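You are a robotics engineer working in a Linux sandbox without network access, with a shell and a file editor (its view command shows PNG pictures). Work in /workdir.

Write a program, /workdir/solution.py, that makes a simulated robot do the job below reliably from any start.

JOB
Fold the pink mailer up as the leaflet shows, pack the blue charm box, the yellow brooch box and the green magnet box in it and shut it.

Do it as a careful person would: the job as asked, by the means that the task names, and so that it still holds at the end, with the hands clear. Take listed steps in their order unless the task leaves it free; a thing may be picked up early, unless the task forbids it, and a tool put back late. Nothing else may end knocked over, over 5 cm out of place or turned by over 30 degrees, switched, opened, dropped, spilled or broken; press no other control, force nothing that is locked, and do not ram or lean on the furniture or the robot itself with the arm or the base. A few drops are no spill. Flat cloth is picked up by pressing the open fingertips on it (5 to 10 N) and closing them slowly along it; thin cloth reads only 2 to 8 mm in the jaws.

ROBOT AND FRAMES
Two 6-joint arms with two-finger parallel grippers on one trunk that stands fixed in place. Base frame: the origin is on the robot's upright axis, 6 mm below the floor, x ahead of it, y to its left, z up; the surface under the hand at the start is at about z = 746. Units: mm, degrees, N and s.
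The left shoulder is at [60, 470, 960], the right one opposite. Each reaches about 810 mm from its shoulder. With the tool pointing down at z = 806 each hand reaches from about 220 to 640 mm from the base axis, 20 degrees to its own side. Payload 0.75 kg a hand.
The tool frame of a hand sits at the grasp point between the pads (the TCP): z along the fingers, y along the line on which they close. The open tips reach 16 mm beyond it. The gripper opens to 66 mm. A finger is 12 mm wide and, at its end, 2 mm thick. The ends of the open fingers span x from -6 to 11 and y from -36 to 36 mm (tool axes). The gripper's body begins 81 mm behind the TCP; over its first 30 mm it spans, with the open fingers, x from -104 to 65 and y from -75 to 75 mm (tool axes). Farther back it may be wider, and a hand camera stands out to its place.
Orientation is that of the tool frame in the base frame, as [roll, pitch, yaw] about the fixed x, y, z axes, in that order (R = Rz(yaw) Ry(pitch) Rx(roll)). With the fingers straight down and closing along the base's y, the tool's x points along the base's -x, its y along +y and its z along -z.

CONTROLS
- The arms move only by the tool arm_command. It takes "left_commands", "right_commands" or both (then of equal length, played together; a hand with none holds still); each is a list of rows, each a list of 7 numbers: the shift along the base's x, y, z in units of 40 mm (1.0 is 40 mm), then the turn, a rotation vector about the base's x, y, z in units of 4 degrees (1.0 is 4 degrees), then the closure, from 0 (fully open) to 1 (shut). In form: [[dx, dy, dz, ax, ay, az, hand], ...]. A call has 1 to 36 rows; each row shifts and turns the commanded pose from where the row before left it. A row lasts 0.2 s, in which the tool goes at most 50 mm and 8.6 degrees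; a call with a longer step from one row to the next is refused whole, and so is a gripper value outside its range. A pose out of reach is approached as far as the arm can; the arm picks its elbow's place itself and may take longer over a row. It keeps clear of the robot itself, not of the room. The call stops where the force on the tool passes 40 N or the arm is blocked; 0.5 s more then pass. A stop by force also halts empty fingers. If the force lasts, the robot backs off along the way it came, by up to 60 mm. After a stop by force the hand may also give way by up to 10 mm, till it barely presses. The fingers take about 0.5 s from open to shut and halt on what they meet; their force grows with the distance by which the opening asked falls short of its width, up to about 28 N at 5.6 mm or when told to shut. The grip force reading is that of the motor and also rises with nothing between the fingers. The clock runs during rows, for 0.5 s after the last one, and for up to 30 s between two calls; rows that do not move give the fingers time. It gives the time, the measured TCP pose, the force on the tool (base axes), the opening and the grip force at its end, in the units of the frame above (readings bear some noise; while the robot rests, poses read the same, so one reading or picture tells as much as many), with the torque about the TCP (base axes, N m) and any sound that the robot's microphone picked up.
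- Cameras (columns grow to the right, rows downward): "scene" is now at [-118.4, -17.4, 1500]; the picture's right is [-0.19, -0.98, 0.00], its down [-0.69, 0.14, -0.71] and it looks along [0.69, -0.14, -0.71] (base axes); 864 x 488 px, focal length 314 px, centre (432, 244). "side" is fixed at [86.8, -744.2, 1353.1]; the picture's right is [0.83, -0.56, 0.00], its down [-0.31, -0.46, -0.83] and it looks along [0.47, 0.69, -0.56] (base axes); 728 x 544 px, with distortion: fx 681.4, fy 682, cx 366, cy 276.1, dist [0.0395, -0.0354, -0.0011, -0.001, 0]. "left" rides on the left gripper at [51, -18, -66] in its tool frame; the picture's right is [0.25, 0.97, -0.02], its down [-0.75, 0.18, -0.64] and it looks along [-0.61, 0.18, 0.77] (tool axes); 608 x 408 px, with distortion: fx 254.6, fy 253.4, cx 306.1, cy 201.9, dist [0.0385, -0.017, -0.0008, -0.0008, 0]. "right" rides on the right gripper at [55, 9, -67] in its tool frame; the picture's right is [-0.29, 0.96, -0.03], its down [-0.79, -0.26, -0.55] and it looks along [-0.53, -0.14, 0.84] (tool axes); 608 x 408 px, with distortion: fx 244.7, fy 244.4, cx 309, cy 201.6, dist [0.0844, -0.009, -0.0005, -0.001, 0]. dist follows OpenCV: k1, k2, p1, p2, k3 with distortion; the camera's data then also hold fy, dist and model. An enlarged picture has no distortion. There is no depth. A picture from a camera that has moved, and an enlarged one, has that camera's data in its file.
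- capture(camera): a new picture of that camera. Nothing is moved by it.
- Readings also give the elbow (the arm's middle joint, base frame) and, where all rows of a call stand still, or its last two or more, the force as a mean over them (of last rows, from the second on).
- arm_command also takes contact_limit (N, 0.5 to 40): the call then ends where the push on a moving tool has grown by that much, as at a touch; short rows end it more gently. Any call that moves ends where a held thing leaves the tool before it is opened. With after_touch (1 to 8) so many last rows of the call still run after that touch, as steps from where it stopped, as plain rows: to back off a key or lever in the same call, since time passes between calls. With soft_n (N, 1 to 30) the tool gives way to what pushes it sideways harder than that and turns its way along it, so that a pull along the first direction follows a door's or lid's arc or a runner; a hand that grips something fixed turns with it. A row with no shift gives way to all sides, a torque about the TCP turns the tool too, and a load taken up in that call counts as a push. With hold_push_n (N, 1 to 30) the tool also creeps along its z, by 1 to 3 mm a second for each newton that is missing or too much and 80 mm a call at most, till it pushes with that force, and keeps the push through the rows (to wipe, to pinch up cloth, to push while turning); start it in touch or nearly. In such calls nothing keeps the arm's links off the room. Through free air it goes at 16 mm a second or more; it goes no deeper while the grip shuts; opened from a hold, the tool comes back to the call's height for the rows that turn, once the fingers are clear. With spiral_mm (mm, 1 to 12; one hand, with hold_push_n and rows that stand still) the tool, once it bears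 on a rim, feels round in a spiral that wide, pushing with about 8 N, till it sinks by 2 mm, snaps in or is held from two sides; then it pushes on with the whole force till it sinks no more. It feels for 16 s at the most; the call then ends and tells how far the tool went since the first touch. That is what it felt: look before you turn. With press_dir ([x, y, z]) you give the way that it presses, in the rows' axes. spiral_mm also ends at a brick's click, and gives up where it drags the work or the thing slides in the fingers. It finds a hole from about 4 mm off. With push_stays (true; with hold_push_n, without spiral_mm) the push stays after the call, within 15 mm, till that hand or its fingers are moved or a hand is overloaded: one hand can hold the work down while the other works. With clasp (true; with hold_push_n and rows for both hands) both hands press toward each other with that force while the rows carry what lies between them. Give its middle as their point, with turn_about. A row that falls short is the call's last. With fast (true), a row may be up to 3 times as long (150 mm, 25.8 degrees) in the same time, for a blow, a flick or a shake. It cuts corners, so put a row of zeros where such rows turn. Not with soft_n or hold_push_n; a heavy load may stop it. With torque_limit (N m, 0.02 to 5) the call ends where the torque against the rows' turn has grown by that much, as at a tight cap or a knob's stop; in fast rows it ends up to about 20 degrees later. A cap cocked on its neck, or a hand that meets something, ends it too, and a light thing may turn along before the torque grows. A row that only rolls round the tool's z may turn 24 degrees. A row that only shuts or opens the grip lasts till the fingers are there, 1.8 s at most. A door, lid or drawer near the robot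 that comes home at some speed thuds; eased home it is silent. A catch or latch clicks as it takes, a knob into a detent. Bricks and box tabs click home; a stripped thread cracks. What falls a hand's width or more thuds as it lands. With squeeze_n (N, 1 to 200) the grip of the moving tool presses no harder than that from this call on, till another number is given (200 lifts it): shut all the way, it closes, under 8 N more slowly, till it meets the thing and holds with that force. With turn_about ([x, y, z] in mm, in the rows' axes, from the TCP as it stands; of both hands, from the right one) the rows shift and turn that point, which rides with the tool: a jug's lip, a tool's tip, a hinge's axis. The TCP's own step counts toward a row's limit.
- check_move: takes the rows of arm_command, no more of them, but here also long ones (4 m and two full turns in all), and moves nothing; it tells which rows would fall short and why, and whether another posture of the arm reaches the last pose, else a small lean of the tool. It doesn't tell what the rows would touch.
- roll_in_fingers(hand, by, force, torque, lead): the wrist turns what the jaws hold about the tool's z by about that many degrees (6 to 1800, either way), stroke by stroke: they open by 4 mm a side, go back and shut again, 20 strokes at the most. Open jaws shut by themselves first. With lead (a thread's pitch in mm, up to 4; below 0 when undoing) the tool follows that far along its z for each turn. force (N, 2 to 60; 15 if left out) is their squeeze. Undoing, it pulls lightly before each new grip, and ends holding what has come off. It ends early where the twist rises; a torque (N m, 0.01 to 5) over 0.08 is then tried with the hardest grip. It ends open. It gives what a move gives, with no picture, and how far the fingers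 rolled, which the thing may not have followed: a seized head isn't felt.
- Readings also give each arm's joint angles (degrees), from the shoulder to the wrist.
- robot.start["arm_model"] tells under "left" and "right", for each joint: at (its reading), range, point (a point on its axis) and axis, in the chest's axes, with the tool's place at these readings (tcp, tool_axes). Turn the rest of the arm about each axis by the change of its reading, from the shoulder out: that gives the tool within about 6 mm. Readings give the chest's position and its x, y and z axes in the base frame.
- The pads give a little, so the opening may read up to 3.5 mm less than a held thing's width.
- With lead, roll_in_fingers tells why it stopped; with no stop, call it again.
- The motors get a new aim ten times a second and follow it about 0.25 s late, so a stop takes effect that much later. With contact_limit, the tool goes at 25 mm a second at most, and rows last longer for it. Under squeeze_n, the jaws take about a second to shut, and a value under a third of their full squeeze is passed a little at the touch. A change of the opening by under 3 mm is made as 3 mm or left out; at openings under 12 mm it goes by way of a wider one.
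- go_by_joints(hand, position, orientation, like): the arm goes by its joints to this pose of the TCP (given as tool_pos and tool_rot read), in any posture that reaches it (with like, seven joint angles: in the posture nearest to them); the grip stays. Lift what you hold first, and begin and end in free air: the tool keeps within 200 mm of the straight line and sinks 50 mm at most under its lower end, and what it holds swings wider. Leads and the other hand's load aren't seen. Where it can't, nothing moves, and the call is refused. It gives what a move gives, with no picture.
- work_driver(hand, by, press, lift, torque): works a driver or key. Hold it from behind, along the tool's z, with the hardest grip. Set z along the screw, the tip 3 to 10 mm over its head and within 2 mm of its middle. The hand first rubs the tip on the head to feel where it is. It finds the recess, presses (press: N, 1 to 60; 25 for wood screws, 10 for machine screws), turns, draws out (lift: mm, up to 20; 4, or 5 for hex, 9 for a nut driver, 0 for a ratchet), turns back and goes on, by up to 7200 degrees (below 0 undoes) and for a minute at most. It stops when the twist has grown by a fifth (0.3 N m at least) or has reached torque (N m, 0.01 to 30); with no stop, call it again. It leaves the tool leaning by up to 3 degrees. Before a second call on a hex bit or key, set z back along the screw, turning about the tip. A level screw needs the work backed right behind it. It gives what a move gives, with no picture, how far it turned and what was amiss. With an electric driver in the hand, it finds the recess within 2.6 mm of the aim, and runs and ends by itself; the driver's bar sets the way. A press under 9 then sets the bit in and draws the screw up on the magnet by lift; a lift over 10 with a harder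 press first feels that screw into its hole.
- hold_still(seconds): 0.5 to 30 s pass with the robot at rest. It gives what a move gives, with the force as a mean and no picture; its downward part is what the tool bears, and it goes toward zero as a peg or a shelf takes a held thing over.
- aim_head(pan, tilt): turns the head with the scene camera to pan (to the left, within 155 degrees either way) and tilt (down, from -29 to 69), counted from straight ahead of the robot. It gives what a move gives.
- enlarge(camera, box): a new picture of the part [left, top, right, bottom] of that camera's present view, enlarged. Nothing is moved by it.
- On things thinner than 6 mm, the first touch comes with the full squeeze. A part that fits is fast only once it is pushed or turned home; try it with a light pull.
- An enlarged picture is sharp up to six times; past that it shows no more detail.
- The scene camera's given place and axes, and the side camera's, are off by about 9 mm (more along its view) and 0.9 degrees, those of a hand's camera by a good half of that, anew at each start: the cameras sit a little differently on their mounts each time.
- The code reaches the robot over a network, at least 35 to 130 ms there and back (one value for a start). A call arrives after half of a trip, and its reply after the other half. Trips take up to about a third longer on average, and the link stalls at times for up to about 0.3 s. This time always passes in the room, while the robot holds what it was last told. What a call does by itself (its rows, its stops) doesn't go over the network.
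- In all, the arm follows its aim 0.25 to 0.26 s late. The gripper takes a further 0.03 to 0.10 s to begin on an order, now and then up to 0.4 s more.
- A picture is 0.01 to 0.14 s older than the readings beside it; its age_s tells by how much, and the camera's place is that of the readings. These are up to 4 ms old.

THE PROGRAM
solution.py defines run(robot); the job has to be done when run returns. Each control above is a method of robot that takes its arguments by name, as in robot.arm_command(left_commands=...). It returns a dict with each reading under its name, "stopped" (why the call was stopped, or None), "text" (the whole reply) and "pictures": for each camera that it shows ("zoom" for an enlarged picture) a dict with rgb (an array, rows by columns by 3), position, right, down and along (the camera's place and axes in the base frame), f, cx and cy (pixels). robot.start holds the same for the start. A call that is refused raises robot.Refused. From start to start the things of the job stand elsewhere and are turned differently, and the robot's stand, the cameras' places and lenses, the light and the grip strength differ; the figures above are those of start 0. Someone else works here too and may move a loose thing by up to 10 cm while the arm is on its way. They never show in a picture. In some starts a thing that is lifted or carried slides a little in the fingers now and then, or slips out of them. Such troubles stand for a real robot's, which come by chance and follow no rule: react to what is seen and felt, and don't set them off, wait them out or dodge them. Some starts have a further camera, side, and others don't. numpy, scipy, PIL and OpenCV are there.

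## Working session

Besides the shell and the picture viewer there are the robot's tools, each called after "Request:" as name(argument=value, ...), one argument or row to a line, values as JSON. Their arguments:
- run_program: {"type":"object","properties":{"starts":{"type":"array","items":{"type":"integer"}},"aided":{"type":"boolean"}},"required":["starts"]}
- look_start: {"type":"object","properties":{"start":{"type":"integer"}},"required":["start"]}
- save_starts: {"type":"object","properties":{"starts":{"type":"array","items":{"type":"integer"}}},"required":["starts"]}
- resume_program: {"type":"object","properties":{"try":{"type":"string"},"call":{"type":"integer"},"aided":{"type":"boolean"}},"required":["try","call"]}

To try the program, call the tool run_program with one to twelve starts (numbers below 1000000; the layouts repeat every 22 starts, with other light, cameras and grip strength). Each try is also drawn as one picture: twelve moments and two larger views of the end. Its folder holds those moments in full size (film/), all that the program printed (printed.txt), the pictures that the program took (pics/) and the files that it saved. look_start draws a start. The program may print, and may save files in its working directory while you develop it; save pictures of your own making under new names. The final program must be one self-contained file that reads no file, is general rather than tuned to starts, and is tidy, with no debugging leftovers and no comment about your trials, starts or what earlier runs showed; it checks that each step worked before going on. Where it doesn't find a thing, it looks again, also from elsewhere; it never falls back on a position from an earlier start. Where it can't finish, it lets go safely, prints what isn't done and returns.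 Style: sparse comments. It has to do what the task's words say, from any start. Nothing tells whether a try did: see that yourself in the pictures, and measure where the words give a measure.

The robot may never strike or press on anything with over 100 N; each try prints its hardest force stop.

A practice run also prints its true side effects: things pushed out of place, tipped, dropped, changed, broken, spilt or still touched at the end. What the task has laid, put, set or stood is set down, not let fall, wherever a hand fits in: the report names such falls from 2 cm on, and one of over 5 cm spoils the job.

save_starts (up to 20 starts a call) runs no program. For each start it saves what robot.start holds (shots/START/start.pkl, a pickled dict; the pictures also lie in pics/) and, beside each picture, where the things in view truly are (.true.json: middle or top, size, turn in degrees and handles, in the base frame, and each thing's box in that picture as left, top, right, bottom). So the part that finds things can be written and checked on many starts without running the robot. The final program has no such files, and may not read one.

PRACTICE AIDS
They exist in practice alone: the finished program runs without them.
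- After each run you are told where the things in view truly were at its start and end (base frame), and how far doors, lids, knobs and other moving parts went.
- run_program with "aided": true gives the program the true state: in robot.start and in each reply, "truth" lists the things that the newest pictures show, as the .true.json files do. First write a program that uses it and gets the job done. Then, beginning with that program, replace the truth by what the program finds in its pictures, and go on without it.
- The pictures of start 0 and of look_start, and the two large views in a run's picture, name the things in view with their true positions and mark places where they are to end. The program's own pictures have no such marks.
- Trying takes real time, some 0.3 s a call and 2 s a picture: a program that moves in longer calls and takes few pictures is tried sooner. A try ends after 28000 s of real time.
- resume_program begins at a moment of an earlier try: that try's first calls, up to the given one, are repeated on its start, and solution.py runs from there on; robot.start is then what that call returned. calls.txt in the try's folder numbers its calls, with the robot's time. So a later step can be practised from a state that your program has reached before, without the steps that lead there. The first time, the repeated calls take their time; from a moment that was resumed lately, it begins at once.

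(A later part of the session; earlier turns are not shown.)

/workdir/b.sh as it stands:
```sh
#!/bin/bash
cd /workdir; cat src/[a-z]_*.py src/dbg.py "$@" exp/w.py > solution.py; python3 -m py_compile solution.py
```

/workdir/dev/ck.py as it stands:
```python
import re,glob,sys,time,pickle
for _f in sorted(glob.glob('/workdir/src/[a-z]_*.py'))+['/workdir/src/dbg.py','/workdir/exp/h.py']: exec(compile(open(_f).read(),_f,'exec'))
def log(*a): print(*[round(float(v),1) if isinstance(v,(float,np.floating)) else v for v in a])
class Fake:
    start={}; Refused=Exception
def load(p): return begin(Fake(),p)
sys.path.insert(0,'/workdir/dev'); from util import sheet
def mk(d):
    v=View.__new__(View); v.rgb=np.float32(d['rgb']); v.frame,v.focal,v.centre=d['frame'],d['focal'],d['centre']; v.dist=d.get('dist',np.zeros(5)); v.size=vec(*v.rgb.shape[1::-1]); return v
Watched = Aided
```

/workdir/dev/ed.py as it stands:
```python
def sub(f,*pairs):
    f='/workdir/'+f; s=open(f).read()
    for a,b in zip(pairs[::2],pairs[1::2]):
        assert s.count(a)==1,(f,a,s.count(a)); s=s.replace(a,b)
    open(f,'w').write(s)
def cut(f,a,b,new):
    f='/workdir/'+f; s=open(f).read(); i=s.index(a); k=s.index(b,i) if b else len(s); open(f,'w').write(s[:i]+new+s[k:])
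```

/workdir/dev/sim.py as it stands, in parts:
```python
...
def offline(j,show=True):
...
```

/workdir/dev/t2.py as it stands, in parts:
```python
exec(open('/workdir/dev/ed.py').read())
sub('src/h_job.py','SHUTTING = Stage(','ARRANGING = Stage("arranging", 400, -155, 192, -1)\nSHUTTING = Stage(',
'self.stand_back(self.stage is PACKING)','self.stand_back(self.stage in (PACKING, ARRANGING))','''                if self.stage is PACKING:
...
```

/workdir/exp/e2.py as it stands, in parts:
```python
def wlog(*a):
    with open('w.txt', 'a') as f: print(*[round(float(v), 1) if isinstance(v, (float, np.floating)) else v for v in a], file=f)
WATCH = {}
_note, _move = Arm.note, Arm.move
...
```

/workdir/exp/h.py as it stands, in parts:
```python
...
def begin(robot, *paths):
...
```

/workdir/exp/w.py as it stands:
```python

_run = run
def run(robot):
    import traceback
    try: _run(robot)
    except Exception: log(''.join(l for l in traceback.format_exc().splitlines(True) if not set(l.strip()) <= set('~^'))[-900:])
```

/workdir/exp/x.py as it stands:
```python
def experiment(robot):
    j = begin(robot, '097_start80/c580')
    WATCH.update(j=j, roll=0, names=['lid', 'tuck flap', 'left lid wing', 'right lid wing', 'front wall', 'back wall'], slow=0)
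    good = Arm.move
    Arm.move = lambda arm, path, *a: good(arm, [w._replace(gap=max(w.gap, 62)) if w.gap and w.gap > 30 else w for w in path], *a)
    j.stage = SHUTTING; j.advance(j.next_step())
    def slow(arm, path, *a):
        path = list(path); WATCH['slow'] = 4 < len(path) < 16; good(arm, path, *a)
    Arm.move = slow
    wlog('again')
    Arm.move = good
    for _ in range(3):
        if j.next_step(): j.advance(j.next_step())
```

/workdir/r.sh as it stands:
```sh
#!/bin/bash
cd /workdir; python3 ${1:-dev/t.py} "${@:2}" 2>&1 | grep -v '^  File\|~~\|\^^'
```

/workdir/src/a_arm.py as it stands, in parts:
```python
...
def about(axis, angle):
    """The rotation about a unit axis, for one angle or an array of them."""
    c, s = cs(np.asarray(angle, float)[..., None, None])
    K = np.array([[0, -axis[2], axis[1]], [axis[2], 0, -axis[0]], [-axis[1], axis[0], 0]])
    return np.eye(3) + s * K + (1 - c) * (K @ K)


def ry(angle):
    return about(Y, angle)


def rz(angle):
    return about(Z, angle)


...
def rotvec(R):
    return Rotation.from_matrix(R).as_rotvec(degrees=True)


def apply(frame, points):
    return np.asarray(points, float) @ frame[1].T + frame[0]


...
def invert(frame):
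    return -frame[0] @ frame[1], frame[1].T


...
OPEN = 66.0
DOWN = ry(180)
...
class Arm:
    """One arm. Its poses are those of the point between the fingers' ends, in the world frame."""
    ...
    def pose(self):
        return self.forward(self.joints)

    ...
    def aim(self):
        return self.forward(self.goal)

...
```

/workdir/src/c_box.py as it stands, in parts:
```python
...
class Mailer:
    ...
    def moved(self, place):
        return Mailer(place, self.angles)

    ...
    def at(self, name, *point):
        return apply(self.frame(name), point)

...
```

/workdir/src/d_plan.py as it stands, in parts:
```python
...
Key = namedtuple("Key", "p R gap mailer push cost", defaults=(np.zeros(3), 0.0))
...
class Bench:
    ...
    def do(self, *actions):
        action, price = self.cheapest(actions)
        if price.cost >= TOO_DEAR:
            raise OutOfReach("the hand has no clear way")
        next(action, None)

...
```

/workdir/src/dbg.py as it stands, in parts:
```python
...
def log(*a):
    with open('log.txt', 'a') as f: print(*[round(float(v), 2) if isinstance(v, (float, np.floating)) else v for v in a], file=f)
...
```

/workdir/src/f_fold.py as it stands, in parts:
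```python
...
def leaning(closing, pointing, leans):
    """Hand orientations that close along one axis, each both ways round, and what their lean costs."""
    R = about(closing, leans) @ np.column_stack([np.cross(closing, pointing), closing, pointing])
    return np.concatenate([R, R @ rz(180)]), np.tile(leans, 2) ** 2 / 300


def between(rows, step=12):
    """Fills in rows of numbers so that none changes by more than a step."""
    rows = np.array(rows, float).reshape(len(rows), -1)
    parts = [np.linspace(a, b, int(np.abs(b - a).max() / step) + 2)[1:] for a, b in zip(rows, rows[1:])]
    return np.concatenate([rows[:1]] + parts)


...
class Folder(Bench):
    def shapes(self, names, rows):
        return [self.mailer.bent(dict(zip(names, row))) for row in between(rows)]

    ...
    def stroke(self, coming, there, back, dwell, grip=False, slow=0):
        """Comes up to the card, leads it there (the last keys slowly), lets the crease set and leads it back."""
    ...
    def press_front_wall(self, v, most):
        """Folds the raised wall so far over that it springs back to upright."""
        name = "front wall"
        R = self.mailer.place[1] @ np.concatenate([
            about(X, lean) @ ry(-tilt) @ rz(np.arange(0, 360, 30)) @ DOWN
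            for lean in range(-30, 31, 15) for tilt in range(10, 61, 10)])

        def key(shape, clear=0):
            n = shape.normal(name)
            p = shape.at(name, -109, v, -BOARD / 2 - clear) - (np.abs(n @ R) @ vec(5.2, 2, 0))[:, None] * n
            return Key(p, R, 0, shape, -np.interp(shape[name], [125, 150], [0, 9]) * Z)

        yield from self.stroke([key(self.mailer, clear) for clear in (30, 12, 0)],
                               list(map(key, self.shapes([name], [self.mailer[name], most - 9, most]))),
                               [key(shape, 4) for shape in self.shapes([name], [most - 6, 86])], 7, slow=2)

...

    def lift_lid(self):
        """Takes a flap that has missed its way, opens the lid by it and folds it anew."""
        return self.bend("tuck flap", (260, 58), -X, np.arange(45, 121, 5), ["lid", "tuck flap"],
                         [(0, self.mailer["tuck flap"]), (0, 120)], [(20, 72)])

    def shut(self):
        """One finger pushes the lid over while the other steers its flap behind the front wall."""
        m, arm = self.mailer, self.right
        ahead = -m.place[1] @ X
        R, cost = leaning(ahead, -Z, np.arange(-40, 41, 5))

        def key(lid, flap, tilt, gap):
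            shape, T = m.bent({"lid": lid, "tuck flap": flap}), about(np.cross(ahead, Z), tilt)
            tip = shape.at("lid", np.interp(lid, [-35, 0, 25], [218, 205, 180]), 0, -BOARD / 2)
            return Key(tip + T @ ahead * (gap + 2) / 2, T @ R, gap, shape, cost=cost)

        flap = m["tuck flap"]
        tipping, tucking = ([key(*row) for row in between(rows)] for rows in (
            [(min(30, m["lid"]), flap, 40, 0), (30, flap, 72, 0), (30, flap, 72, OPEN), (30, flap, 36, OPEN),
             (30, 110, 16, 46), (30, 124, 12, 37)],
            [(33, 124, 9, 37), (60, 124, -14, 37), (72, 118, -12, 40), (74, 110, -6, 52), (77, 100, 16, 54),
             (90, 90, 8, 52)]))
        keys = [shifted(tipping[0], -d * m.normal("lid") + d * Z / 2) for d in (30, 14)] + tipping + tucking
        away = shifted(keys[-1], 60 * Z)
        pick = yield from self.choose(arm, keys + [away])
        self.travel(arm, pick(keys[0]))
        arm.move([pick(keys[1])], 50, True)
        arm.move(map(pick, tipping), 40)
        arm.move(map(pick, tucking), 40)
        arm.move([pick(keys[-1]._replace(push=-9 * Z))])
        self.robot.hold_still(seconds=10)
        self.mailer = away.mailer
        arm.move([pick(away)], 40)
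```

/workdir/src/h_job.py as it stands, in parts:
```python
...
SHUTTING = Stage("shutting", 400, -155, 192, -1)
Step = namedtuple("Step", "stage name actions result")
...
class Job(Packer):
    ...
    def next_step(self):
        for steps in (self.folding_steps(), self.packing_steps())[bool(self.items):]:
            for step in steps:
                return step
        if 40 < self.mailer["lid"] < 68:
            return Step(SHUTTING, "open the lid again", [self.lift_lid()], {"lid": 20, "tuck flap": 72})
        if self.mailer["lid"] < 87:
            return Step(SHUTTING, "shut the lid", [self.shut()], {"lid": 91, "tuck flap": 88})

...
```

Request:
resume_program(
  try="097_start80",
  call=580,
  aided=true,
)

```text
start 80: the program ran to its end; ended at 1679 s after 37 calls; force stops 0; side effects: none; picture: runs/103_start80/film.png
truly, at the start (base frame, mm): pink mailer middle [378.0, -296.0, 742.0], turned -74.0 degrees; blue charm box middle [304.0, 39.0, 754.0], turned 95.0 degrees; pink mailer inside top [382.0, -295.0, 744.0], turned -74.0 degrees; yellow brooch box middle [471.0, -40.0, 754.0], turned -19.0 degrees; green magnet box middle [392.0, 29.0, 754.0], turned 7.0 degrees; white order tray middle [390.0, 4.0, 747.0], turned -107.0 degrees; pink mailer front wall middle [294.0, -321.0, 742.0], turned to 0.0 degrees (shut 90.0, open 0.0); pink mailer right outer wall middle [413.0, -416.0, 742.0], turned to -0.0 degrees (shut 90.0, open 0.0); pink mailer right front ear middle [327.0, -431.0, 742.0], turned to -0.0 degrees (shut 90.0, open 0.0); pink mailer back wall middle [463.0, -272.0, 742.0], turned to -0.0 degrees (shut 90.0, open 0.0); pink mailer left inner wall middle [324.0, -110.0, 742.0], turned to 0.0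 degrees (shut 90.0, open 0.0); pink mailer right wall top middle [422.0, -450.0, 742.0], turned to 0.0 degrees (shut 90.0, open 0.0); pink mailer right back ear middle [493.0, -383.0, 742.0], turned to 0.0 degrees (shut 90.0, open 0.0); pink mailer left wall top middle [333.0, -143.0, 742.0], turned to 0.0 degrees (shut 90.0, open 0.0); pink mailer left outer wall middle [343.0, -176.0, 742.0], turned to -0.0 degrees (shut 90.0, open 0.0); pink mailer left front ear middle [263.0, -210.0, 742.0], turned to -0.0 degrees (shut 90.0, open 0.0)
truly, at the end (base frame, mm): pink mailer middle [405.0, -220.0, 742.0], turned 104.0 degrees; blue charm box middle [414.0, -270.0, 753.0], turned 13.0 degrees; pink mailer inside top [401.0, -221.0, 744.0], turned 104.0 degrees; yellow brooch box middle [387.0, -170.0, 753.0], turned -161.0 degrees; green magnet box middle [404.0, -219.0, 753.0], turned 14.0 degrees; pink mailer right outer wall middle [382.0, -129.0, 774.0], turned to 89.6 degrees (shut 90.0, open 0.0); pink mailer right inner wall middle [384.0, -136.0, 774.0], turned to 85.3 degrees (shut 90.0, open 0.0); pink mailer right wall top middle [383.0, -132.0, 805.0], turned to 94.0 degrees (shut 90.0, open 0.0); pink mailer right lid wing middle [388.0, -139.0, 820.0], turned to 88.9 degrees (shut 90.0, open 0.0); white order tray middle [391.0, 5.0, 747.0], turned -107.0 degrees; pink mailer front wall middle [459.0, -206.0, 773.0], turned to 90.9 degrees (shut 90.0, open 0.0); pink mailer lid middle [394.0, -223.0, 838.0], turned to 52.2 degrees (shut 90.0, open 0.0); pink mailer back wall middle [350.0, -233.0, 774.0], turned to 91.1 degrees (shut 90.0, open 0.0); pink mailer tuck flap middle [463.0, -205.0, 865.0], turned to 47.9 degrees (shut 90.0, open 0.0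); pink mailer left lid wing middle [427.0, -299.0, 820.0], turned to 88.6 degrees (shut 90.0, open 0.0); pink mailer left inner wall middle [426.0, -304.0, 775.0], turned to 99.3 degrees (shut 90.0, open 0.0)
truly, parts that move: pink mailer front wall turns from 90 (shut) to 0 (open) degrees: 0 at the start, 0 to 91.2 on the way, 90.9 at the end; pink mailer right outer wall turns from 90 (shut) to 0 (open) degrees: -0 at the start, -0 to 90.4 on the way, 89.6 at the end; pink mailer right front ear turns from 90 (shut) to 0 (open) degrees: -0 at the start, -0 to 89.5 on the way, 89.5 at the end; pink mailer back wall turns from 90 (shut) to 0 (open) degrees: -0 at the start, -0 to 91.2 on the way, 91.1 at the end; pink mailer left inner wall turns from 90 (shut) to 0 (open) degrees: 0 at the start, 0 to 99.3 on the way, 99.3 at the end; pink mailer right wall top turns from 90 (shut) to 0 (open) degrees: 0 at the start, 0 to 94.6 on the way, 94 at the end; pink mailer right back ear turns from 90 (shut) to 0 (open) degrees: 0 at the start, 0 to 0 on the way, 0 at the end; pink mailer left wall top turns from 90 (shut) to 0 (open) degrees: 0 at the start, 0 to 80 on the way, 80 at the end
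```

```bash
cd /workdir; d=$(ls -d runs/* | tail -1); sed -n '/again/,$p' $d/w.txt | cut -c1-110; cut -c1-200 $d/log.txt
```

```text
again
14 [-52 116 145 -45 117 110] 34.1 [-15   0   4] [52, 49, 89, 89, None, None] [ 433 -198  742] 0 
15 [-59  97 143 -53  97 109] 34.1 [14  0 -8] [52, 49, 89, 89, None, None] [ 433 -198  742] 0 
16 [-65  58 143 -58  58 108] 34.1 [14  0 -7] [52, 49, 89, 89, None, None] [ 433 -198  742] 0 
17 [-62  57 127 -61  57 125] 1.8 [14  0 -1] [51, 49, 89, 89, None, None] [ 433 -198  742] 0 
18 [ 26  57 162  29  57 158] 4.2 [ 0  2 -6] [20, 91, 86, 89, 91, None] [ 418 -209  743] 0 
20 [ -8  58 164  -8  58 161] 1.8 [-12  -2   1] [31, 60, 89, 89, 91, None] [ 419 -210  746] 2 
21 [ -4 101 181  -3 101 155] 25.7 [-11   1   3] [30, 54, 88, 89, 91, None] [ 419 -210  745] 1 
22 [ 44 202 272 101 169 281] 65.8 [10  0  1] [30, 54, 88, 89, 91, 91] [ 419 -210  744] 1 
26 [ 52   1 148  52   1 148] 0.0 [ 8  1 -3] [30, 54, 88, 89, 91, 91] [ 419 -209  744] 1 
27 [ 40   1 131  41   1 131] 0.0 [-7 -2  2] [30, 54, 88, 89, 91, 91] [ 419 -209  744] 1 
28 [ -6   0 174  28   0 117] 65.8 [-2  0 -7] [34, 54, 88, 89, 91, 91] [ 419 -209  743] 1 
29 [-12   1 127  26   1 118] 38.5 [-8 -3  1] [58, 57, 88, 89, 91, 90] [ 400 -221  742] 0 
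30 [-59  -1  79  -5  -2  71] 53.3 [-10  -5   8] [86, 49, 89, 89, 91, None] [ 404 -218  742] 0 
31 [-58   0  78  -5  -1  70] 52.3 [-1  0 18] [87, 41, 89, 89, 91, None] [ 405 -218  742] 0 
33 [-59   0 132  -5   0 125] 53.0 [ 0  0 -6] [53, 48, 89, 89, 91, None] [ 405 -220  742] 0 
34 [ 16 207 270  78 182 279] 66.0 [ 1  1 -5] [52, 48, 89, 89, 91, 91] [ 405 -220  742] 0 
   plan r 44@-120 44@-120:36 60@-127 73@-129 41@-118 23@-89 23@-30 21@-81
M0 [-3.4 11.4  0. ]
  c592 1590s/81 (436,-209) y-150 lid=53 tuck=47 Lw=91 Rw=87 [Rt is 95] [Ri is 85]
   plan r 88@-70:64 88@-70:47 95@-68:33 92@-70:33 85@-68:66[15/24 fing(440,-305,156)] 88@-69:52 90@-70:33
  c604 1626s/137 (421,-218) y-158 lid=30 tuck=49 Lw=88 Rw=89 ERR [-1.3  3. ] [tuck is 54] [Rt is 94] [Ri is 85]
   plan r 46@-122 74@-132 66@-130 35@-111 26@-86 28@-44 26@-49 26@-85
  c616 1676s/200 (408,-232) y-167 lid=54 tuck=45 Lw=87 Rw=87 [Rt is 94] [Ri is 85]
Traceback (most recent call last):
  File "solution.py", line 2244, in run
    try: _run(robot)
  File "solution.py", line 2226, in run
    VERB = 1; experiment(robot)
  File "solution.py", line 2239, in experiment
    if j.next_step(): j.advance(j.next_step())
  File "solution.py", line 2012, in advance
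    raise Moved("the left hand has lost its hold")
<run_path>.Moved: the left hand has lost its hold
```

View /tmp/a.png

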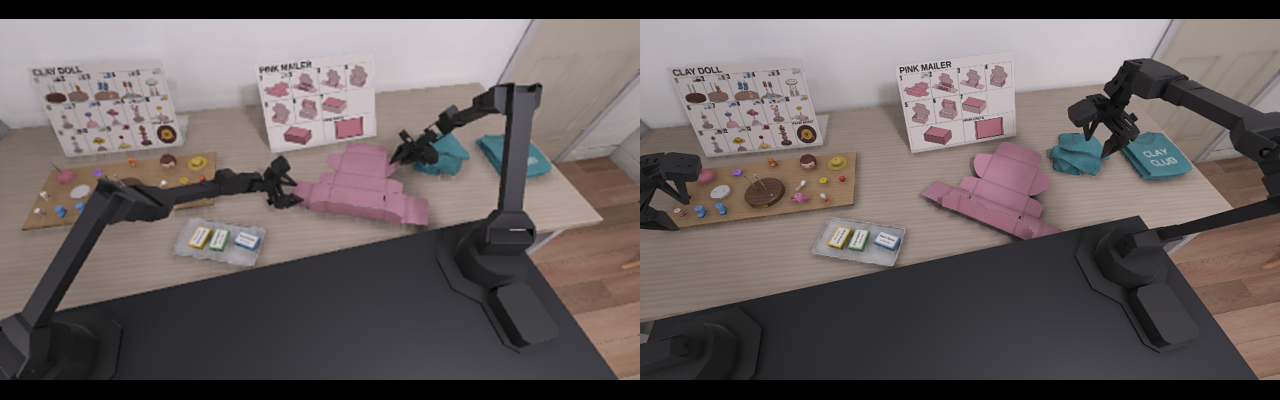

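```bash
cd /workdir && cat > dev/t.py <<'E'
from ed import *
cut('src/f_fold.py','    def lift_lid(self):','    def shut(self):','''    def curl_flap(self):
        """Pushes a flap that has missed its way far under the lid by its edge, so that it stays well folded."""
        m, names = self.mailer, ["lid", "tuck flap"]
        ahead = -m.place[1] @ X
        R, cost = leaning(ahead, -Z, np.arange(-40, 41, 5))

        def key(shape, clear=0):
            T = about(np.cross(ahead, Z), np.interp(shape["lid"] + shape["tuck flap"], [130, 175], [20, -10]))
            p = shape.at("tuck flap", 286, 0, 0) + T @ ((4 + clear) * ahead - 10 * Z)
            return Key(p, T @ R, 0, shape, cost=cost)

        there = self.shapes(names, [[m[name] for name in names], (45, 100), (28, 145)])
        yield from self.stroke([key(m, clear) for clear in (30, 12, 0)], list(map(key, there)),
                               [key(shape, 4) for shape in self.shapes(names, [(28, 145), (38, 87)])], 8)

''')
sub('src/h_job.py','''        if 40 < self.mailer["lid"] < 68:
            return Step(SHUTTING, "open the lid again", [self.lift_lid()], {"lid": 20, "tuck flap": 72})
''','''        if 10 < self.mailer["lid"] < 68 and self.last == "shut the lid":
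            return Step(SHUTTING, "curl the tuck flap", [self.curl_flap()], {"lid": 38, "tuck flap": 87})
''')
sub('src/f_fold.py','''        flap = m["tuck flap"]
        tipping, tucking = ([key(*row) for row in between(rows)] for rows in (
            [(min(30, m["lid"]), flap, 40, 0), (30, flap, 72, 0), (30, flap, 72, OPEN), (30, flap, 36, OPEN),
             (30, 110, 16, 46), (30, 124, 12, 37)],
            [(33, 124, 9, 37), (60''','''        flap, lid = m["tuck flap"], np.clip(m["lid"], 30, 56)
        tipping, tucking = ([key(*row) for row in between(rows)] for rows in (
            [(m["lid"], flap, 40, 0), (lid, flap, 102 - lid, 0), (lid, flap, 102 - lid, OPEN),
             (lid, flap, 66 - lid, OPEN), (lid, 110, 46 - lid, 46), (lid, 124, 42 - lid, 37)],
            [(lid + 3, 124, 39 - lid, 37), (60''')
from ck import *
j=load('102_start80/c592'); m0=j.mailer
for c in ['102_start80/c592','098_start75/c571','098_start88/c532','098_start101/c572','098_start77/c642']:
    j=load(c); j.mailer=m0.moved(j.mailer.place); print(next(j.curl_flap()).cost)
E
./r.sh; ./b.sh exp/h.py exp/e2.py exp/x.py
```

```text
445.64759457186557
405.85106669445804
354.2055332736781
369.71760712873333
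357.35841689530224
```

Request:
resume_program(
  try="097_start80",
  call=580,
  aided=true,
)

```text
start 80: the program ran to its end; ended at 1594 s after 13 calls; force stops 0; side effects: mailer right side is still touched; mailer right roll is still touched; picture: runs/104_start80/film.png
truly, at the start (base frame, mm): pink mailer middle [378.0, -296.0, 742.0], turned -74.0 degrees; blue charm box middle [304.0, 39.0, 754.0], turned 95.0 degrees; pink mailer inside top [382.0, -295.0, 744.0], turned -74.0 degrees; yellow brooch box middle [471.0, -40.0, 754.0], turned -19.0 degrees; green magnet box middle [392.0, 29.0, 754.0], turned 7.0 degrees; white order tray middle [390.0, 4.0, 747.0], turned -107.0 degrees; pink mailer front wall middle [294.0, -321.0, 742.0], turned to 0.0 degrees (shut 90.0, open 0.0); pink mailer right outer wall middle [413.0, -416.0, 742.0], turned to -0.0 degrees (shut 90.0, open 0.0); pink mailer right front ear middle [327.0, -431.0, 742.0], turned to -0.0 degrees (shut 90.0, open 0.0); pink mailer back wall middle [463.0, -272.0, 742.0], turned to -0.0 degrees (shut 90.0, open 0.0); pink mailer left inner wall middle [324.0, -110.0, 742.0], turned to 0.0 degrees (shut 90.0, open 0.0); pink mailer right wall top middle [422.0, -450.0, 742.0], turned to 0.0 degrees (shut 90.0, open 0.0); pink mailer right back ear middle [493.0, -383.0, 742.0], turned to 0.0 degrees (shut 90.0, open 0.0); pink mailer left wall top middle [333.0, -143.0, 742.0], turned to 0.0 degrees (shut 90.0, open 0.0); pink mailer left outer wall middle [343.0, -176.0, 742.0], turned to -0.0 degrees (shut 90.0, open 0.0); pink mailer left front ear middle [263.0, -210.0, 742.0], turned to -0.0 degrees (shut 90.0, open 0.0)
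truly, at the end (base frame, mm): pink mailer middle [433.0, -198.0, 742.0], turned 121.0 degrees; blue charm box middle [455.0, -243.0, 753.0], turned 30.0 degrees; yellow brooch box middle [402.0, -156.0, 753.0], turned -144.0 degrees; green magnet box middle [432.0, -198.0, 753.0], turned 31.0 degrees; pink mailer right lid wing middle [394.0, -125.0, 820.0], turned to 88.9 degrees (shut 90.0, open 0.0); pink mailer right wall top middle [387.0, -120.0, 805.0], turned to 94.6 degrees (shut 90.0, open 0.0); pink mailer right outer wall middle [386.0, -117.0, 774.0], turned to 89.6 degrees (shut 90.0, open 0.0); pink mailer right inner wall middle [389.0, -123.0, 774.0], turned to 84.7 degrees (shut 90.0, open 0.0); pink mailer lid middle [423.0, -204.0, 839.0], turned to 51.6 degrees (shut 90.0, open 0.0); pink mailer tuck flap middle [484.0, -168.0, 866.0], turned to 48.9 degrees (shut 90.0, open 0.0); pink mailer front wall middle [482.0, -169.0, 773.0], turned to 90.7 degrees (shut 90.0, open 0.0); pink mailer back wall middle [385.0, -226.0, 774.0], turned to 90.9 degrees (shut 90.0, open 0.0); white order tray middle [391.0, 5.0, 747.0], turned -107.0 degrees; pink mailer left lid wing middle [477.0, -268.0, 820.0], turned to 88.6 degrees (shut 90.0, open 0.0); pink mailer left wall top middle [479.0, -275.0, 806.0], turned to 80.0 degrees (shut 90.0, open 0.0); pink mailer left inner wall middle [477.0, -272.0, 775.0], turned to 99.3 degrees (shut 90.0, open 0.0)
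truly, parts that move: pink mailer front wall turns from 90 (shut) to 0 (open) degrees: 0 at the start, 0 to 91.2 on the way, 90.7 at the end; pink mailer right outer wall turns from 90 (shut) to 0 (open) degrees: -0 at the start, -0 to 89.6 on the way, 89.6 at the end; pink mailer right front ear turns from 90 (shut) to 0 (open) degrees: -0 at the start, -0 to 89.5 on the way, 89.5 at the end; pink mailer back wall turns from 90 (shut) to 0 (open) degrees: -0 at the start, -0 to 91.2 on the way, 90.9 at the end; pink mailer left inner wall turns from 90 (shut) to 0 (open) degrees: 0 at the start, 0 to 99.3 on the way, 99.3 at the end; pink mailer right wall top turns from 90 (shut) to 0 (open) degrees: 0 at the start, 0 to 94.6 on the way, 94.6 at the end; pink mailer right back ear turns from 90 (shut) to 0 (open) degrees: 0 at the start, 0 to 0 on the way, 0 at the end; pink mailer left wall top turns from 90 (shut) to 0 (open) degrees: 0 at the start, 0 to 80 on the way, 80 at the end
```

```bash
cd /workdir; d=$(ls -d runs/* | tail -1); sed -n '/again/,$p' $d/w.txt | cut -c1-110; cut -c1-200 $d/log.txt
```

```text
again
   plan r 44@-120 44@-120:36 60@-127 73@-129 41@-118 23@-89 23@-30 21@-81
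M0 [-3.4 11.7  0. ]
  c592 1590s/83 (436,-210) y-150 lid=53 tuck=45 Lw=104 Rw=87 [tuck is 49] [Lw is 89] [Rt is 95] [Ri is 85]
Traceback (most recent call last):
  File "solution.py", line 2254, in run
    try: _run(robot)
  File "solution.py", line 2236, in run
    VERB = 1; experiment(robot)
  File "solution.py", line 2249, in experiment
    if j.next_step(): j.advance(j.next_step())
  File "solution.py", line 2026, in advance
    self.do(*step.actions)
  File "solution.py", line 921, in do
    raise OutOfReach("the hand has no clear way")
<run_path>.OutOfReach: the hand has no clear way
```

```bash
cd /workdir && cat > dev/t.py <<'E'
from sim import *
j=load('102_start80/c592'); offline(j,False); a=j.curl_flap(); next(a); next(a,None)
E
./r.sh
```

```text
   plan r 22@-177:446[0/21 mount(465,-98,236)] 22@-177 22@-177 10@124 13@80 14@166 22@-177
   travel short [ 0 21 21] 38 39
```

```bash
cd /workdir && cat > dev/t.py <<'E'
from ed import *
cut('src/f_fold.py','''        m, names = self.mailer, ["lid", "tuck flap"]''','''        there = self.shapes(names, [[m[name] for name in names], (45''','''        m, names = self.mailer, ["lid", "tuck flap"]
        R = m.place[1] @ pokes((0, 10))

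        def key(shape, clear=0):
            p = shape.at("tuck flap", 286, 0, 0) - (5 + clear) * m.place[1] @ X + 10 * R[..., 2]
            return Key(p, R, 0, shape)

''')
sub('src/f_fold.py','''        R = self.mailer.place[1] @ np.concatenate([
            about(X, lean) @ ry(-tilt) @ rz(np.arange(0, 360, 30)) @ DOWN
            for lean in range(-30, 31, 15) for tilt in range(10, 61, 10)])
''','''        R = self.mailer.place[1] @ pokes(range(10, 61, 10))
''','''def between(rows''','''def pokes(tilts):
    """Hand orientations for pushing along x with the shut fingers."""
    return np.concatenate([about(X, lean) @ ry(-tilt) @ rz(np.arange(0, 360, 30)) @ DOWN
                           for lean in range(-30, 31, 15) for tilt in tilts])


def between(rows''')
from sim import *
j=load('102_start80/c592'); m0=j.mailer
for c in ['102_start80/c592','098_start75/c571','098_start88/c532','098_start101/c572','098_start77/c642']:
    j=load(c); j.mailer=m0.moved(j.mailer.place); offline(j,False); a=j.curl_flap(); print(next(a).cost); next(a,None)
E
./r.sh; ./b.sh exp/h.py exp/e2.py exp/x.py
```

```text
355.7345243599186
   plan r 15@-60:25 15@-60 15@-60 15@-60:356[10/21 fing(466,-230,156)] 15@-60 15@-60 15@-60
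121.7061307447143
   plan r 31@-58:35 31@-58 31@-58 31@-58 31@-58:122[12/21 fing(424,-199,151)] 31@-58:34 31@-58 31@-58
91.82513920308571
   plan r 18@-56 18@-56 18@-56 18@-56 18@-56:92[12/21 fing(408,-234,162)] 18@-56 18@-56 18@-56
348.93028297983636
   plan r 15@-83 15@-83 15@-83 15@-83:114 15@-83:349[12/21 fing(431,-184,155)] 15@-83:309 15@-83 15@-83
360.63142250838575
   plan r 30@-66 30@-66 30@-66 30@-66 30@-66 30@-66:361[15/21 rail(466,-208,160)] 30@-66 30@-66
```

```bash
cd /workdir && cat > dev/t.py <<'E'
from ed import *
sub('src/f_fold.py','(45, 100), (28, 145)]','(40, 100), (12, 142)]','[(28, 145), (38, 87)]','[(12, 142), (28, 85)]','pokes((0, 10))','pokes((-10, 0, 10))')
sub('src/h_job.py','{"lid": 38, "tuck flap": 87}','{"lid": 28, "tuck flap": 85}')
from sim import *
j=load('102_start80/c592'); m0=j.mailer
for c in ['102_start80/c592','098_start75/c571','098_start88/c532','098_start101/c572','098_start77/c642']:
    j=load(c); j.mailer=m0.moved(j.mailer.place); offline(j,False); a=j.curl_flap(); print(next(a).cost); next(a,None)
E
./r.sh; ./b.sh exp/h.py exp/e2.py exp/x.py
```

```text
52.026219950872104
   plan r 30@-60:36 30@-60 30@-60 30@-60 30@-60:52[12/21 fing(429,-238,181)] 30@-60 30@-60 30@-60
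6.999277857022995
   plan r 15@-77 15@-77 15@-77 15@-77 15@-77 15@-77 15@-77 15@-77
0.9558892275845088
   plan r 18@-56 18@-56 18@-56 18@-56 18@-56 18@-56 18@-56 18@-56
35.02163618795804
   plan r 15@-83 15@-83 15@-83 15@-83 15@-83:35 15@-83 15@-83 15@-83
52.02621995087506
   plan r 30@-66 30@-66 30@-66 30@-66 30@-66:52[12/21 fing(410,-155,181)] 30@-66 30@-66 30@-66
```

Request:
resume_program(
  try="097_start80",
  call=580,
  aided=true,
)

```text
start 80: the program ran to its end; ended at 1674 s after 35 calls; force stops 0; side effects: mailer right side is still touched; mailer right roll is still touched; picture: runs/105_start80/film.png
truly, at the start (base frame, mm): pink mailer middle [378.0, -296.0, 742.0], turned -74.0 degrees; blue charm box middle [304.0, 39.0, 754.0], turned 95.0 degrees; pink mailer inside top [382.0, -295.0, 744.0], turned -74.0 degrees; yellow brooch box middle [471.0, -40.0, 754.0], turned -19.0 degrees; green magnet box middle [392.0, 29.0, 754.0], turned 7.0 degrees; white order tray middle [390.0, 4.0, 747.0], turned -107.0 degrees; pink mailer front wall middle [294.0, -321.0, 742.0], turned to 0.0 degrees (shut 90.0, open 0.0); pink mailer right outer wall middle [413.0, -416.0, 742.0], turned to -0.0 degrees (shut 90.0, open 0.0); pink mailer right front ear middle [327.0, -431.0, 742.0], turned to -0.0 degrees (shut 90.0, open 0.0); pink mailer back wall middle [463.0, -272.0, 742.0], turned to -0.0 degrees (shut 90.0, open 0.0); pink mailer left inner wall middle [324.0, -110.0, 742.0], turned to 0.0 degrees (shut 90.0, open 0.0); pink mailer right wall top middle [422.0, -450.0, 742.0], turned to 0.0 degrees (shut 90.0, open 0.0); pink mailer right back ear middle [493.0, -383.0, 742.0], turned to 0.0 degrees (shut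 90.0, open 0.0); pink mailer left wall top middle [333.0, -143.0, 742.0], turned to 0.0 degrees (shut 90.0, open 0.0); pink mailer left outer wall middle [343.0, -176.0, 742.0], turned to -0.0 degrees (shut 90.0, open 0.0); pink mailer left front ear middle [263.0, -210.0, 742.0], turned to -0.0 degrees (shut 90.0, open 0.0)
truly, at the end (base frame, mm): pink mailer middle [433.0, -198.0, 742.0], turned 120.0 degrees; blue charm box middle [455.0, -243.0, 753.0], turned 30.0 degrees; yellow brooch box middle [401.0, -157.0, 753.0], turned -144.0 degrees; green magnet box middle [431.0, -199.0, 753.0], turned 30.0 degrees; pink mailer right wall top middle [387.0, -120.0, 805.0], turned to 94.6 degrees (shut 90.0, open 0.0); pink mailer right lid wing middle [390.0, -127.0, 780.0], turned to 89.0 degrees (shut 90.0, open 0.0); pink mailer right outer wall middle [385.0, -117.0, 774.0], turned to 89.6 degrees (shut 90.0, open 0.0); pink mailer right inner wall middle [389.0, -123.0, 774.0], turned to 84.7 degrees (shut 90.0, open 0.0); pink mailer lid middle [432.0, -198.0, 803.0], turned to 91.1 degrees (shut 90.0, open 0.0); pink mailer tuck flap middle [479.0, -171.0, 773.0], turned to 88.5 degrees (shut 90.0, open 0.0); pink mailer front wall middle [482.0, -169.0, 773.0], turned to 89.5 degrees (shut 90.0, open 0.0); pink mailer back wall middle [385.0, -226.0, 774.0], turned to 90.9 degrees (shut 90.0, open 0.0); white order tray middle [391.0, 5.0, 747.0], turned -107.0 degrees; pink mailer left lid wing middle [474.0, -270.0, 780.0], turned to 89.1 degrees (shut 90.0, open 0.0); pink mailer left wall top middle [479.0, -276.0, 806.0], turned to 80.0 degrees (shut 90.0, open 0.0); pink mailer left inner wall middle [477.0, -272.0, 775.0], turned to 99.3 degrees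 (shut 90.0, open 0.0)
truly, parts that move: pink mailer front wall turns from 90 (shut) to 0 (open) degrees: 0 at the start, 0 to 91.2 on the way, 89.5 at the end; pink mailer right outer wall turns from 90 (shut) to 0 (open) degrees: -0 at the start, -0 to 89.6 on the way, 89.6 at the end; pink mailer right front ear turns from 90 (shut) to 0 (open) degrees: -0 at the start, -0 to 89.5 on the way, 89.5 at the end; pink mailer back wall turns from 90 (shut) to 0 (open) degrees: -0 at the start, -0 to 91.2 on the way, 90.9 at the end; pink mailer left inner wall turns from 90 (shut) to 0 (open) degrees: 0 at the start, 0 to 99.3 on the way, 99.3 at the end; pink mailer right wall top turns from 90 (shut) to 0 (open) degrees: 0 at the start, 0 to 94.6 on the way, 94.6 at the end; pink mailer right back ear turns from 90 (shut) to 0 (open) degrees: 0 at the start, 0 to 0 on the way, 0 at the end; pink mailer left wall top turns from 90 (shut) to 0 (open) degrees: 0 at the start, 0 to 80 on the way, 80 at the end
```

```bash
cd /workdir; d=$(ls -d runs/* | tail -1); sed -n '/again/,$p' $d/w.txt | cut -c1-110; cut -c1-200 $d/log.txt
cat > exp/x.py <<'E'
def experiment(robot):
    j = begin(robot, '098_start93/c152'); R = j.robot
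    def note(arm, reply):
        _note(arm, reply)
        if arm is j.right and 'arm_model' not in reply:
            Q = j.mailer.place[1]
            wlog(R.n, np.int_(apply(invert(j.mailer.place), arm.pose[0])), (arm.pose[0] - arm.aim[0]) @ Q, np.int_(rotvec(arm.pose[1] @ arm.aim[1].T) @ Q), arm.width, np.int_(reply['right_force'] @ Q), np.int_(reply['left_force'] @ Q), [round(R.T[n]['now']) if R.T.get(n, {}).get('n') == R.n else None for n in ('back wall', 'lid', 'right lid wing', 'right back ear', 'front wall')], np.int_(R.T['pink mailer']['centre']), R.T['pink mailer']['tilt'], np.int_(arm.joints))
    Arm.note = note
    WATCH.update(slow=1)
    j.do(*j.next_step().actions)
E
./b.sh exp/h.py exp/e2.py exp/x.py
```

```text
again
14 [-123   -3  114 -122   -3  114] 0.0 [-9 -5  0] [52, 49, 89, 89, 91, 91] [ 433 -198  742] 0 
15 [-105   -4  111 -104   -3  111] 0.0 [19 10 -1] [52, 49, 89, 89, 91, 91] [ 433 -198  742] 0 
16 [-93  -4 113 -92  -4 113] 0.0 [17 10  0] [51, 51, 89, 89, 91, 91] [ 433 -198  742] 0 
17 [  2  -4 115   3  -4 114] 0.0 [11  9 -1] [14, 140, 89, 89, 91, 88] [ 433 -198  742] 0 
19 [-56  -2 130 -55  -2 130] 0.0 [-11  -6  -1] [31, 84, 89, 89, 91, 89] [ 433 -198  742] 0 
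20 [-56   8 173 -56   9 173] 0.0 [ 0  0 -5] [32, 84, 89, 89, 91, 89] [ 433 -198  742] 0 
21 [ 45 203 270 102 170 278] 66.0 [11  0  1] [32, 84, 89, 89, 91, 89] [ 433 -198  742] 0 
25 [ 52   1 148  53   1 148] 0.0 [ 8  1 -3] [32, 84, 89, 89, 91, 89] [ 433 -198  742] 0 
26 [ 39  -1 132  40  -1 131] 0.0 [-6 -3  2] [32, 84, 89, 89, 91, 90] [ 433 -198  742] 0 
27 [ -7   0 174  26   0 116] 66.0 [ 0 -1 -7] [38, 84, 89, 89, 91, 90] [ 433 -198  742] 0 
28 [-17   0 133  22  -1 124] 39.3 [-4 -1  4] [43, 126, 89, 89, 91, 87] [ 433 -198  742] 0 
29 [-57  -1  78  -5  -1  70] 52.0 [-5 -2  4] [87, 92, 89, 89, 90, None] [ 433 -198  742] 0 
30 [-54  -1  72  -3  -1  65] 51.0 [ 2  0 13] [92, 88, 89, 89, 90, 91] [ 433 -198  742] 0 
32 [-57  -2 132  -4  -2 124] 52.0 [-1  0 -6] [91, 88, 89, 89, 90, 91] [ 433 -198  742] 0 
33 [ 44 201 270 102 168 279] 66.0 [-1  0 -4] [91, 88, 89, 89, 90, 91] [ 433 -198  742] 0 
   plan r 44@-120 44@-120:36 60@-127 73@-129 41@-118 23@-89 23@-30 21@-81
M0 [-3.4 11.4  0. ]
  c592 1590s/77 (436,-209) y-150 lid=53 tuck=46 Lw=104 Rw=87 [Lw is 89] [Rt is 95] [Ri is 85]
   plan r 15@-60:34 15@-60 15@-60 15@-60 15@-60:126[12/21 fing(424,-233,168)] 15@-60:45 15@-60 15@-60
  c603 1625s/127 (435,-210) y-150 lid=31 tuck=83 Lw=85 Rw=88 [Rt is 95] [Ri is 85]
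   plan r 44@-120 72@-129 72@-129 34@-112 20@-62 23@-30 22@-37 21@-81
  c615 1674s/206 (436,-210) y-150 lid=90 tuck=52 Lw=85 Rw=88 [tuck is 88] [Lw is 89] [Rt is 95] [Ri is 85]
```

Request:
resume_program(
  try="098_start93",
  call=152,
  aided=true,
)

```text
start 93: the program ran to its end; ended at 402 s after 24 calls; force stops 1, the hardest at 40 N; side effects: mailer right dust is still touched; mailer left inner is still touched; picture: runs/106_start93/film.png
truly, at the start (base frame, mm): pink mailer middle [306.0, -220.0, 736.0], turned -100.0 degrees; blue charm box middle [308.0, 103.0, 748.0], turned -125.0 degrees; pink mailer inside top [310.0, -221.0, 738.0], turned -100.0 degrees; yellow brooch box middle [350.0, 237.0, 748.0], turned 151.0 degrees; green magnet box middle [330.0, 182.0, 748.0], turned -22.0 degrees; pink mailer back wall middle [393.0, -236.0, 736.0], turned to -0.0 degrees (shut 90.0, open 0.0); white order tray middle [330.0, 182.0, 741.0], turned -23.0 degrees; pink mailer left back ear middle [411.0, -122.0, 736.0], turned to 0.0 degrees (shut 90.0, open 0.0); pink mailer left outer wall middle [328.0, -97.0, 736.0], turned to -0.0 degrees (shut 90.0, open 0.0); pink mailer lid middle [478.0, -251.0, 736.0], turned to -0.0 degrees (shut 90.0, open 0.0); pink mailer left inner wall middle [340.0, -29.0, 736.0], turned to 0.0 degrees (shut 90.0, open 0.0); pink mailer right back ear middle [371.0, -349.0, 736.0], turned to 0.0 degrees (shut 90.0, open 0.0); pink mailer front wall middle [219.0, -205.0, 736.0], turned to 0.0 degrees (shut 90.0, open 0.0); pink mailer left lid wing middle [496.0, -147.0, 736.0], turned to 0.0 degrees (shut 90.0, open 0.0); pink mailer left wall top middle [334.0, -63.0, 736.0],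 turned to 0.0 degrees (shut 90.0, open 0.0); pink mailer right outer wall middle [284.0, -343.0, 736.0], turned to -0.0 degrees (shut 90.0, open 0.0)
truly, at the end (base frame, mm): pink mailer middle [350.0, -249.0, 740.0], turned -122.0 degrees; blue charm box middle [308.0, 103.0, 748.0], turned -125.0 degrees; pink mailer inside top [353.0, -251.0, 741.0], turned -122.0 degrees; yellow brooch box middle [350.0, 237.0, 748.0], turned 151.0 degrees; green magnet box middle [330.0, 182.0, 748.0], turned -22.0 degrees; pink mailer right lid wing middle [367.0, -386.0, 852.0], turned to -3.8 degrees (shut 90.0, open 0.0); pink mailer left inner wall middle [454.0, -85.0, 736.0], turned to 2.1 degrees (shut 90.0, open 0.0); pink mailer left wall top middle [436.0, -114.0, 736.0], turned to 1.5 degrees (shut 90.0, open 0.0); pink mailer left outer wall middle [417.0, -144.0, 739.0], turned to -4.2 degrees (shut 90.0, open 0.0); pink mailer right back ear middle [345.0, -382.0, 767.0], turned to 0.4 degrees (shut 90.0, open 0.0); pink mailer left front ear middle [358.0, -119.0, 771.0], turned to -10.7 degrees (shut 90.0, open 0.0); pink mailer lid middle [423.0, -297.0, 853.0], turned to 12.7 degrees (shut 90.0, open 0.0); pink mailer left back ear middle [468.0, -188.0, 769.0], turned to 1.3 degrees (shut 90.0, open 0.0); pink mailer tuck flap middle [432.0, -304.0, 935.0], turned to 0.4 degrees (shut 90.0, open 0.0); pink mailer back wall middle [407.0, -286.0, 769.0], turned to 69.1 degrees (shut 90.0, open 0.0); pink mailer right outer wall middle [283.0, -354.0, 739.0], turned to 0.7 degrees (shut 90.0, open 0.0)
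truly, parts that move: pink mailer back wall turns from 90 (shut) to 0 (open) degrees: -0 at the start, -0.6 to 81.6 on the way, 69.1 at the end; pink mailer left back ear turns from 90 (shut) to 0 (open) degrees: 0 at the start, 0 to 4.4 on the way, 1.3 at the end; pink mailer left outer wall turns from 90 (shut) to 0 (open) degrees: -0 at the start, -9.6 to 4.8 on the way, -4.2 at the end; pink mailer lid turns from 90 (shut) to 0 (open) degrees: -0 at the start, -0.5 to 31.5 on the way, 12.7 at the end; pink mailer left inner wall turns from 90 (shut) to 0 (open) degrees: 0 at the start, 0 to 4.5 on the way, 2.1 at the end; pink mailer right back ear turns from 90 (shut) to 0 (open) degrees: 0 at the start, 0 to 0.5 on the way, 0.4 at the end; pink mailer front wall turns from 90 (shut) to 0 (open) degrees: 0 at the start, 0 to 147 on the way, 87.5 at the end; pink mailer left lid wing turns from 90 (shut) to 0 (open) degrees: 0 at the start, 0 to 2.9 on the way, 1.2 at the end
```

```bash
cd /workdir; d=$(ls -d runs/* | tail -1); cut -c1-200 $d/w.txt | tr -s ' ' | sed -n '7,40p'; cut -c1-200 $d/log.txt
```

```text
7 [174 -94 34] [-2.4 4.8 -2.4] [0 0 0] 2.1 [ 9 4 -6] [ 2 0 23] [5, 6, 41, 0, None] [ 370 -258 741] 2 [-13 37 104 54 57 140]
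8 [166 -95 49] [-2.5 3.6 -3.5] [0 0 0] 2.1 [ 8 3 -6] [ 2 -1 24] [11, 12, 42, 0, None] [ 369 -258 739] 1 [-12 29 114 62 47 126]
9 [153 -96 71] [-2. 2.2 -3.8] [0 0 0] 2.1 [ 8 4 -5] [ 2 -1 24] [19, 15, 42, 0, None] [ 367 -258 741] 2 [-10 21 125 73 39 110]
10 [136 -97 90] [-1.4 1.7 -3.9] [0 0 0] 2.1 [ 8 4 -7] [ 3 0 24] [31, 16, 42, 0, None] [ 366 -257 741] 1 [ -8 14 136 94 33 85]
11 [115 -97 105] [-0.8 1.3 -3.8] [0 0 0] 2.1 [ 6 3 -8] [ 2 -1 23] [42, 17, 42, 0, None] [ 365 -257 740] 1 [ -4 8 146 122 32 53]
12 [ 97 -100 113] [-0.8 2. -3.6] [0 0 0] 2.1 [2 4 4] [ 1 -1 24] [52, 17, 30, 0, None] [ 363 -256 739] 0 [-10 12 150 119 49 36]
13 [ 78 -102 119] [-1.8 2.1 -3.3] [0 1 0] 2.1 [0 4 4] [ 2 -1 24] [61, 17, 18, 0, None] [ 362 -256 739] 0 [-16 16 150 111 60 22]
14 [ 59 -103 122] [-2.1 2. -3.1] [0 1 0] 2.1 [-4 4 4] [ 3 0 24] [71, 18, 6, 0, None] [ 362 -256 738] 1 [-19 19 149 101 66 11]
15 [ 42 -104 123] [ 0.4 1.9 -1.9] [0 0 0] 1.8 [3 7 8] [ 2 0 23] [77, 22, 2, 0, None] [ 362 -256 739] 2 [-20 19 151 100 68 0]
16 [ 28 -104 120] [ 4.2 1.1 -1.8] [0 0 0] 2.1 [ 4 8 17] [ 1 0 21] [None, 32, -2, 0, None] [ 362 -256 741] 3 [-20 19 153 99 68 -12]
17 [ 30 -105 123] [4.6 0.9 0. ] [ 0 -1 0] 2.1 [0 7 2] [ 2 -1 24] [None, 22, -2, 0, None] [ 361 -256 740] 2 [-20 18 151 96 67 -3]
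18 [ 36 -105 123] [8. 0.6 0.5] [ 0 -1 0] 2.1 [-1 6 21] [ 2 0 22] [None, 20, -1, 0, None] [ 361 -256 740] 2 [-20 18 149 94 68 2]
19 [ 40 -105 124] [9.4 0.2 2.1] [ 0 -2 0] 2.4 [ 0 3 22] [ 2 0 23] [None, 16, -1, 0, None] [ 361 -256 740] 3 [-21 19 148 92 68 9]
20 [ 42 -106 124] [12.8 -0.1 5.2] [ 0 -2 -1] 2.4 [-1 2 25] [ 3 -1 22] [82, 12, 0, 0, None] [ 361 -256 740] 2 [-21 19 146 90 69 14]
21 [ 45 -106 124] [16.2 -0.2 8.6] [ 0 -3 -1] 2.7 [ 0 4 32] [ 3 0 22] [81, 10, 0, 0, None] [ 361 -256 740] 2 [-21 20 145 89 69 18]
22 [ 48 -106 125] [19.2 -0.4 13.1] [ 1 -4 -2] 3.0 [ 0 0 39] [ 2 0 21] [81, 8, 0, 0, None] [ 361 -256 740] 2 [-22 21 144 88 70 22]
23 [ 51 -106 122] [22.2 -0.8 16.2] [ 0 -7 -2] 1.8 [ 4 -2 -3] [ 4 -1 0] [69, 12, -4, 0, None] [ 350 -249 739] 1 [-22 21 143 88 70 23]
   plan r 48@-88 48@-88:69[2/37 fing(495,-502,20)] 48@-88 61@-141 70@-118 71@-108 75@-101 81@-95
   ! 23 ['stopped in row 3 (right hand): the force on the tool passed its limit at 40 N (the readings are from after the stop); the comman
   stop [3.1, -3.3, 0.3] [3.2, -4.2, -3.2]
   VERB = 1; experiment(robot)
  File "solution.py", line 2248, in experiment
    j.do(*j.next_step().actions)
  File "solution.py", line 922, in do
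    next(action, None)
  File "solution.py", line 1401, in bend
    yield from self.stroke(coming, keys, back, dwell, True, 2 * bool(push))
  File "solution.py", line 1364, in stroke
    arm.move(map(pick, there[:len(there) - slow]), 60)
  File "solution.py", line 2218, in move
    _move(arm, [w], speed)
  File "solution.py", line 240, in move
    self.play(steps, speed, free)
  File "solution.py", line 262, in play
    self.send(commands + commands[-1:])
  File "solution.py", line 292, in send
    raise Trouble(f"the {self.name} arm was {why}")
<run_path>.Trouble: the right arm was stopped in row 3 (right hand): the force on the tool passed its limit at 40 N (the readings are from after the stop); the commanded pose is now the measured one
```

```bash
cd /workdir && cat > dev/t.py <<'E'
import glob,re
for f in sorted(glob.glob('runs/09[078]*/log.txt')):
    L=open(f).read().split('\n'); prev=None; step=None; out=[]
    for l in L:
        if l.startswith('> '): step=l
        if 'place' in l or 'hold' in l: step=''
        if 'row 17' in l and 'back wall' in step: out.append('STOP')
        m=re.match(r'  c\d+ \S+ \((-?\d+),(-?\d+).*?\) y(-?\d+)(.*)',l)
        if m:
            v=[int(x) for x in m.groups()[:3]]
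            if step and 'fold the back wall' in step: out.append(f"{prev} d{v[0]-prev[0]},{v[2]-prev[2]} {re.findall(r' B=(-?[0-9]+)',m[4])}")
            prev=v
    print(f[7:16],*out)
E
./r.sh | tr -d "[]'"
```

```text
0_start66 397, -205, 5 d-6,-2 87
0_start68 STOP STOP 380, -250, -17 d-46,-12 39 391, -248, -13 d-8,-1 79 383, -247, -14 d0,-1 
0_start69 417, -222, -9 d-9,-2 85
0_start70 351, -205, -12 d-5,-2 
0_start71 360, -234, -18 d-7,-2 86 408, -240, -5 d0,0 
0_start72 408, -252, -5 d-6,-2 
0_start78 332, -338, 1 d-9,-2 78 323, -339, -1 d0,0 
0_start79 402, -208, -30 d-8,-3 84 394, -207, -33 d-1,0 
0_start81 392, -234, -11 d-9,-2 86
0_start83 STOP STOP 352, -236, -11 d-41,-10 40 389, -238, -12 d-13,-4 74 376, -237, -16 d1,0 
0_start86 380, -147, -12 d-7,-2 86
0_start87 453, -177, -24 d-8,-2 86 419, -240, 1 d0,0 
7_start73 426, -227, 0 d-2,0 
7_start74 388, -264, -11 d-7,-2 87
7_start75 448, -238, -17 d-9,-3 84 439, -237, -20 d0,0 
7_start76 369, -280, -18 d-6,-1 
7_start77 391, -248, -6 d-8,-2 85
7_start80 STOP STOP 362, -324, -12 d-12,-3 51 350, -321, -15 d-7,-1 69 343, -321, -16 d0,0  406, -329, -5 d0,0 
7_start82 371, -310, -12 d-9,-2 81 362, -309, -14 d0,0 
7_start84 391, -264, -12 d-6,-1 87
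7_start85 353, -338, -12 d-10,-2 81 343, -338, -14 d0,0 
7_start89 382, -234, -6 d-9,-2 83 373, -236, -8 d-1,0 
7_start90 391, -264, -12 d-7,-2 87 409, -256, -5 d0,0 
7_start91 430, -224, -11 d-1,0 83 429, -226, -11 d0,0 
8_start10 349, -340, -6 d-6,-2 86 368, -347, -6 d0,0 
8_start10 320, -354, 0 d-6,-2  419, -256, -12 d0,0 
8_start75 394, -234, -12 d-7,-1 87
8_start77 390, -234, -6 d-8,-2 85
8_start80 362, -324, -12 d-9,-2 81 353, -324, -14 d0,0  410, -329, -5 d0,0 
8_start84 382, -266, -12 d-9,-3 83 373, -265, -15 d0,0 
8_start88 404, -217, 4 d-17,-5 79 387, -221, -1 d0,0 
8_start89 342, -236, -6 d-7,-2 79 335, -237, -8 d-3,0 
8_start92 365, -187, -6 d-9,-3 78 356, -188, -9 d0,0 
8_start93 STOP STOP
8_start94 392, -235, -11 d-5,-2 
```

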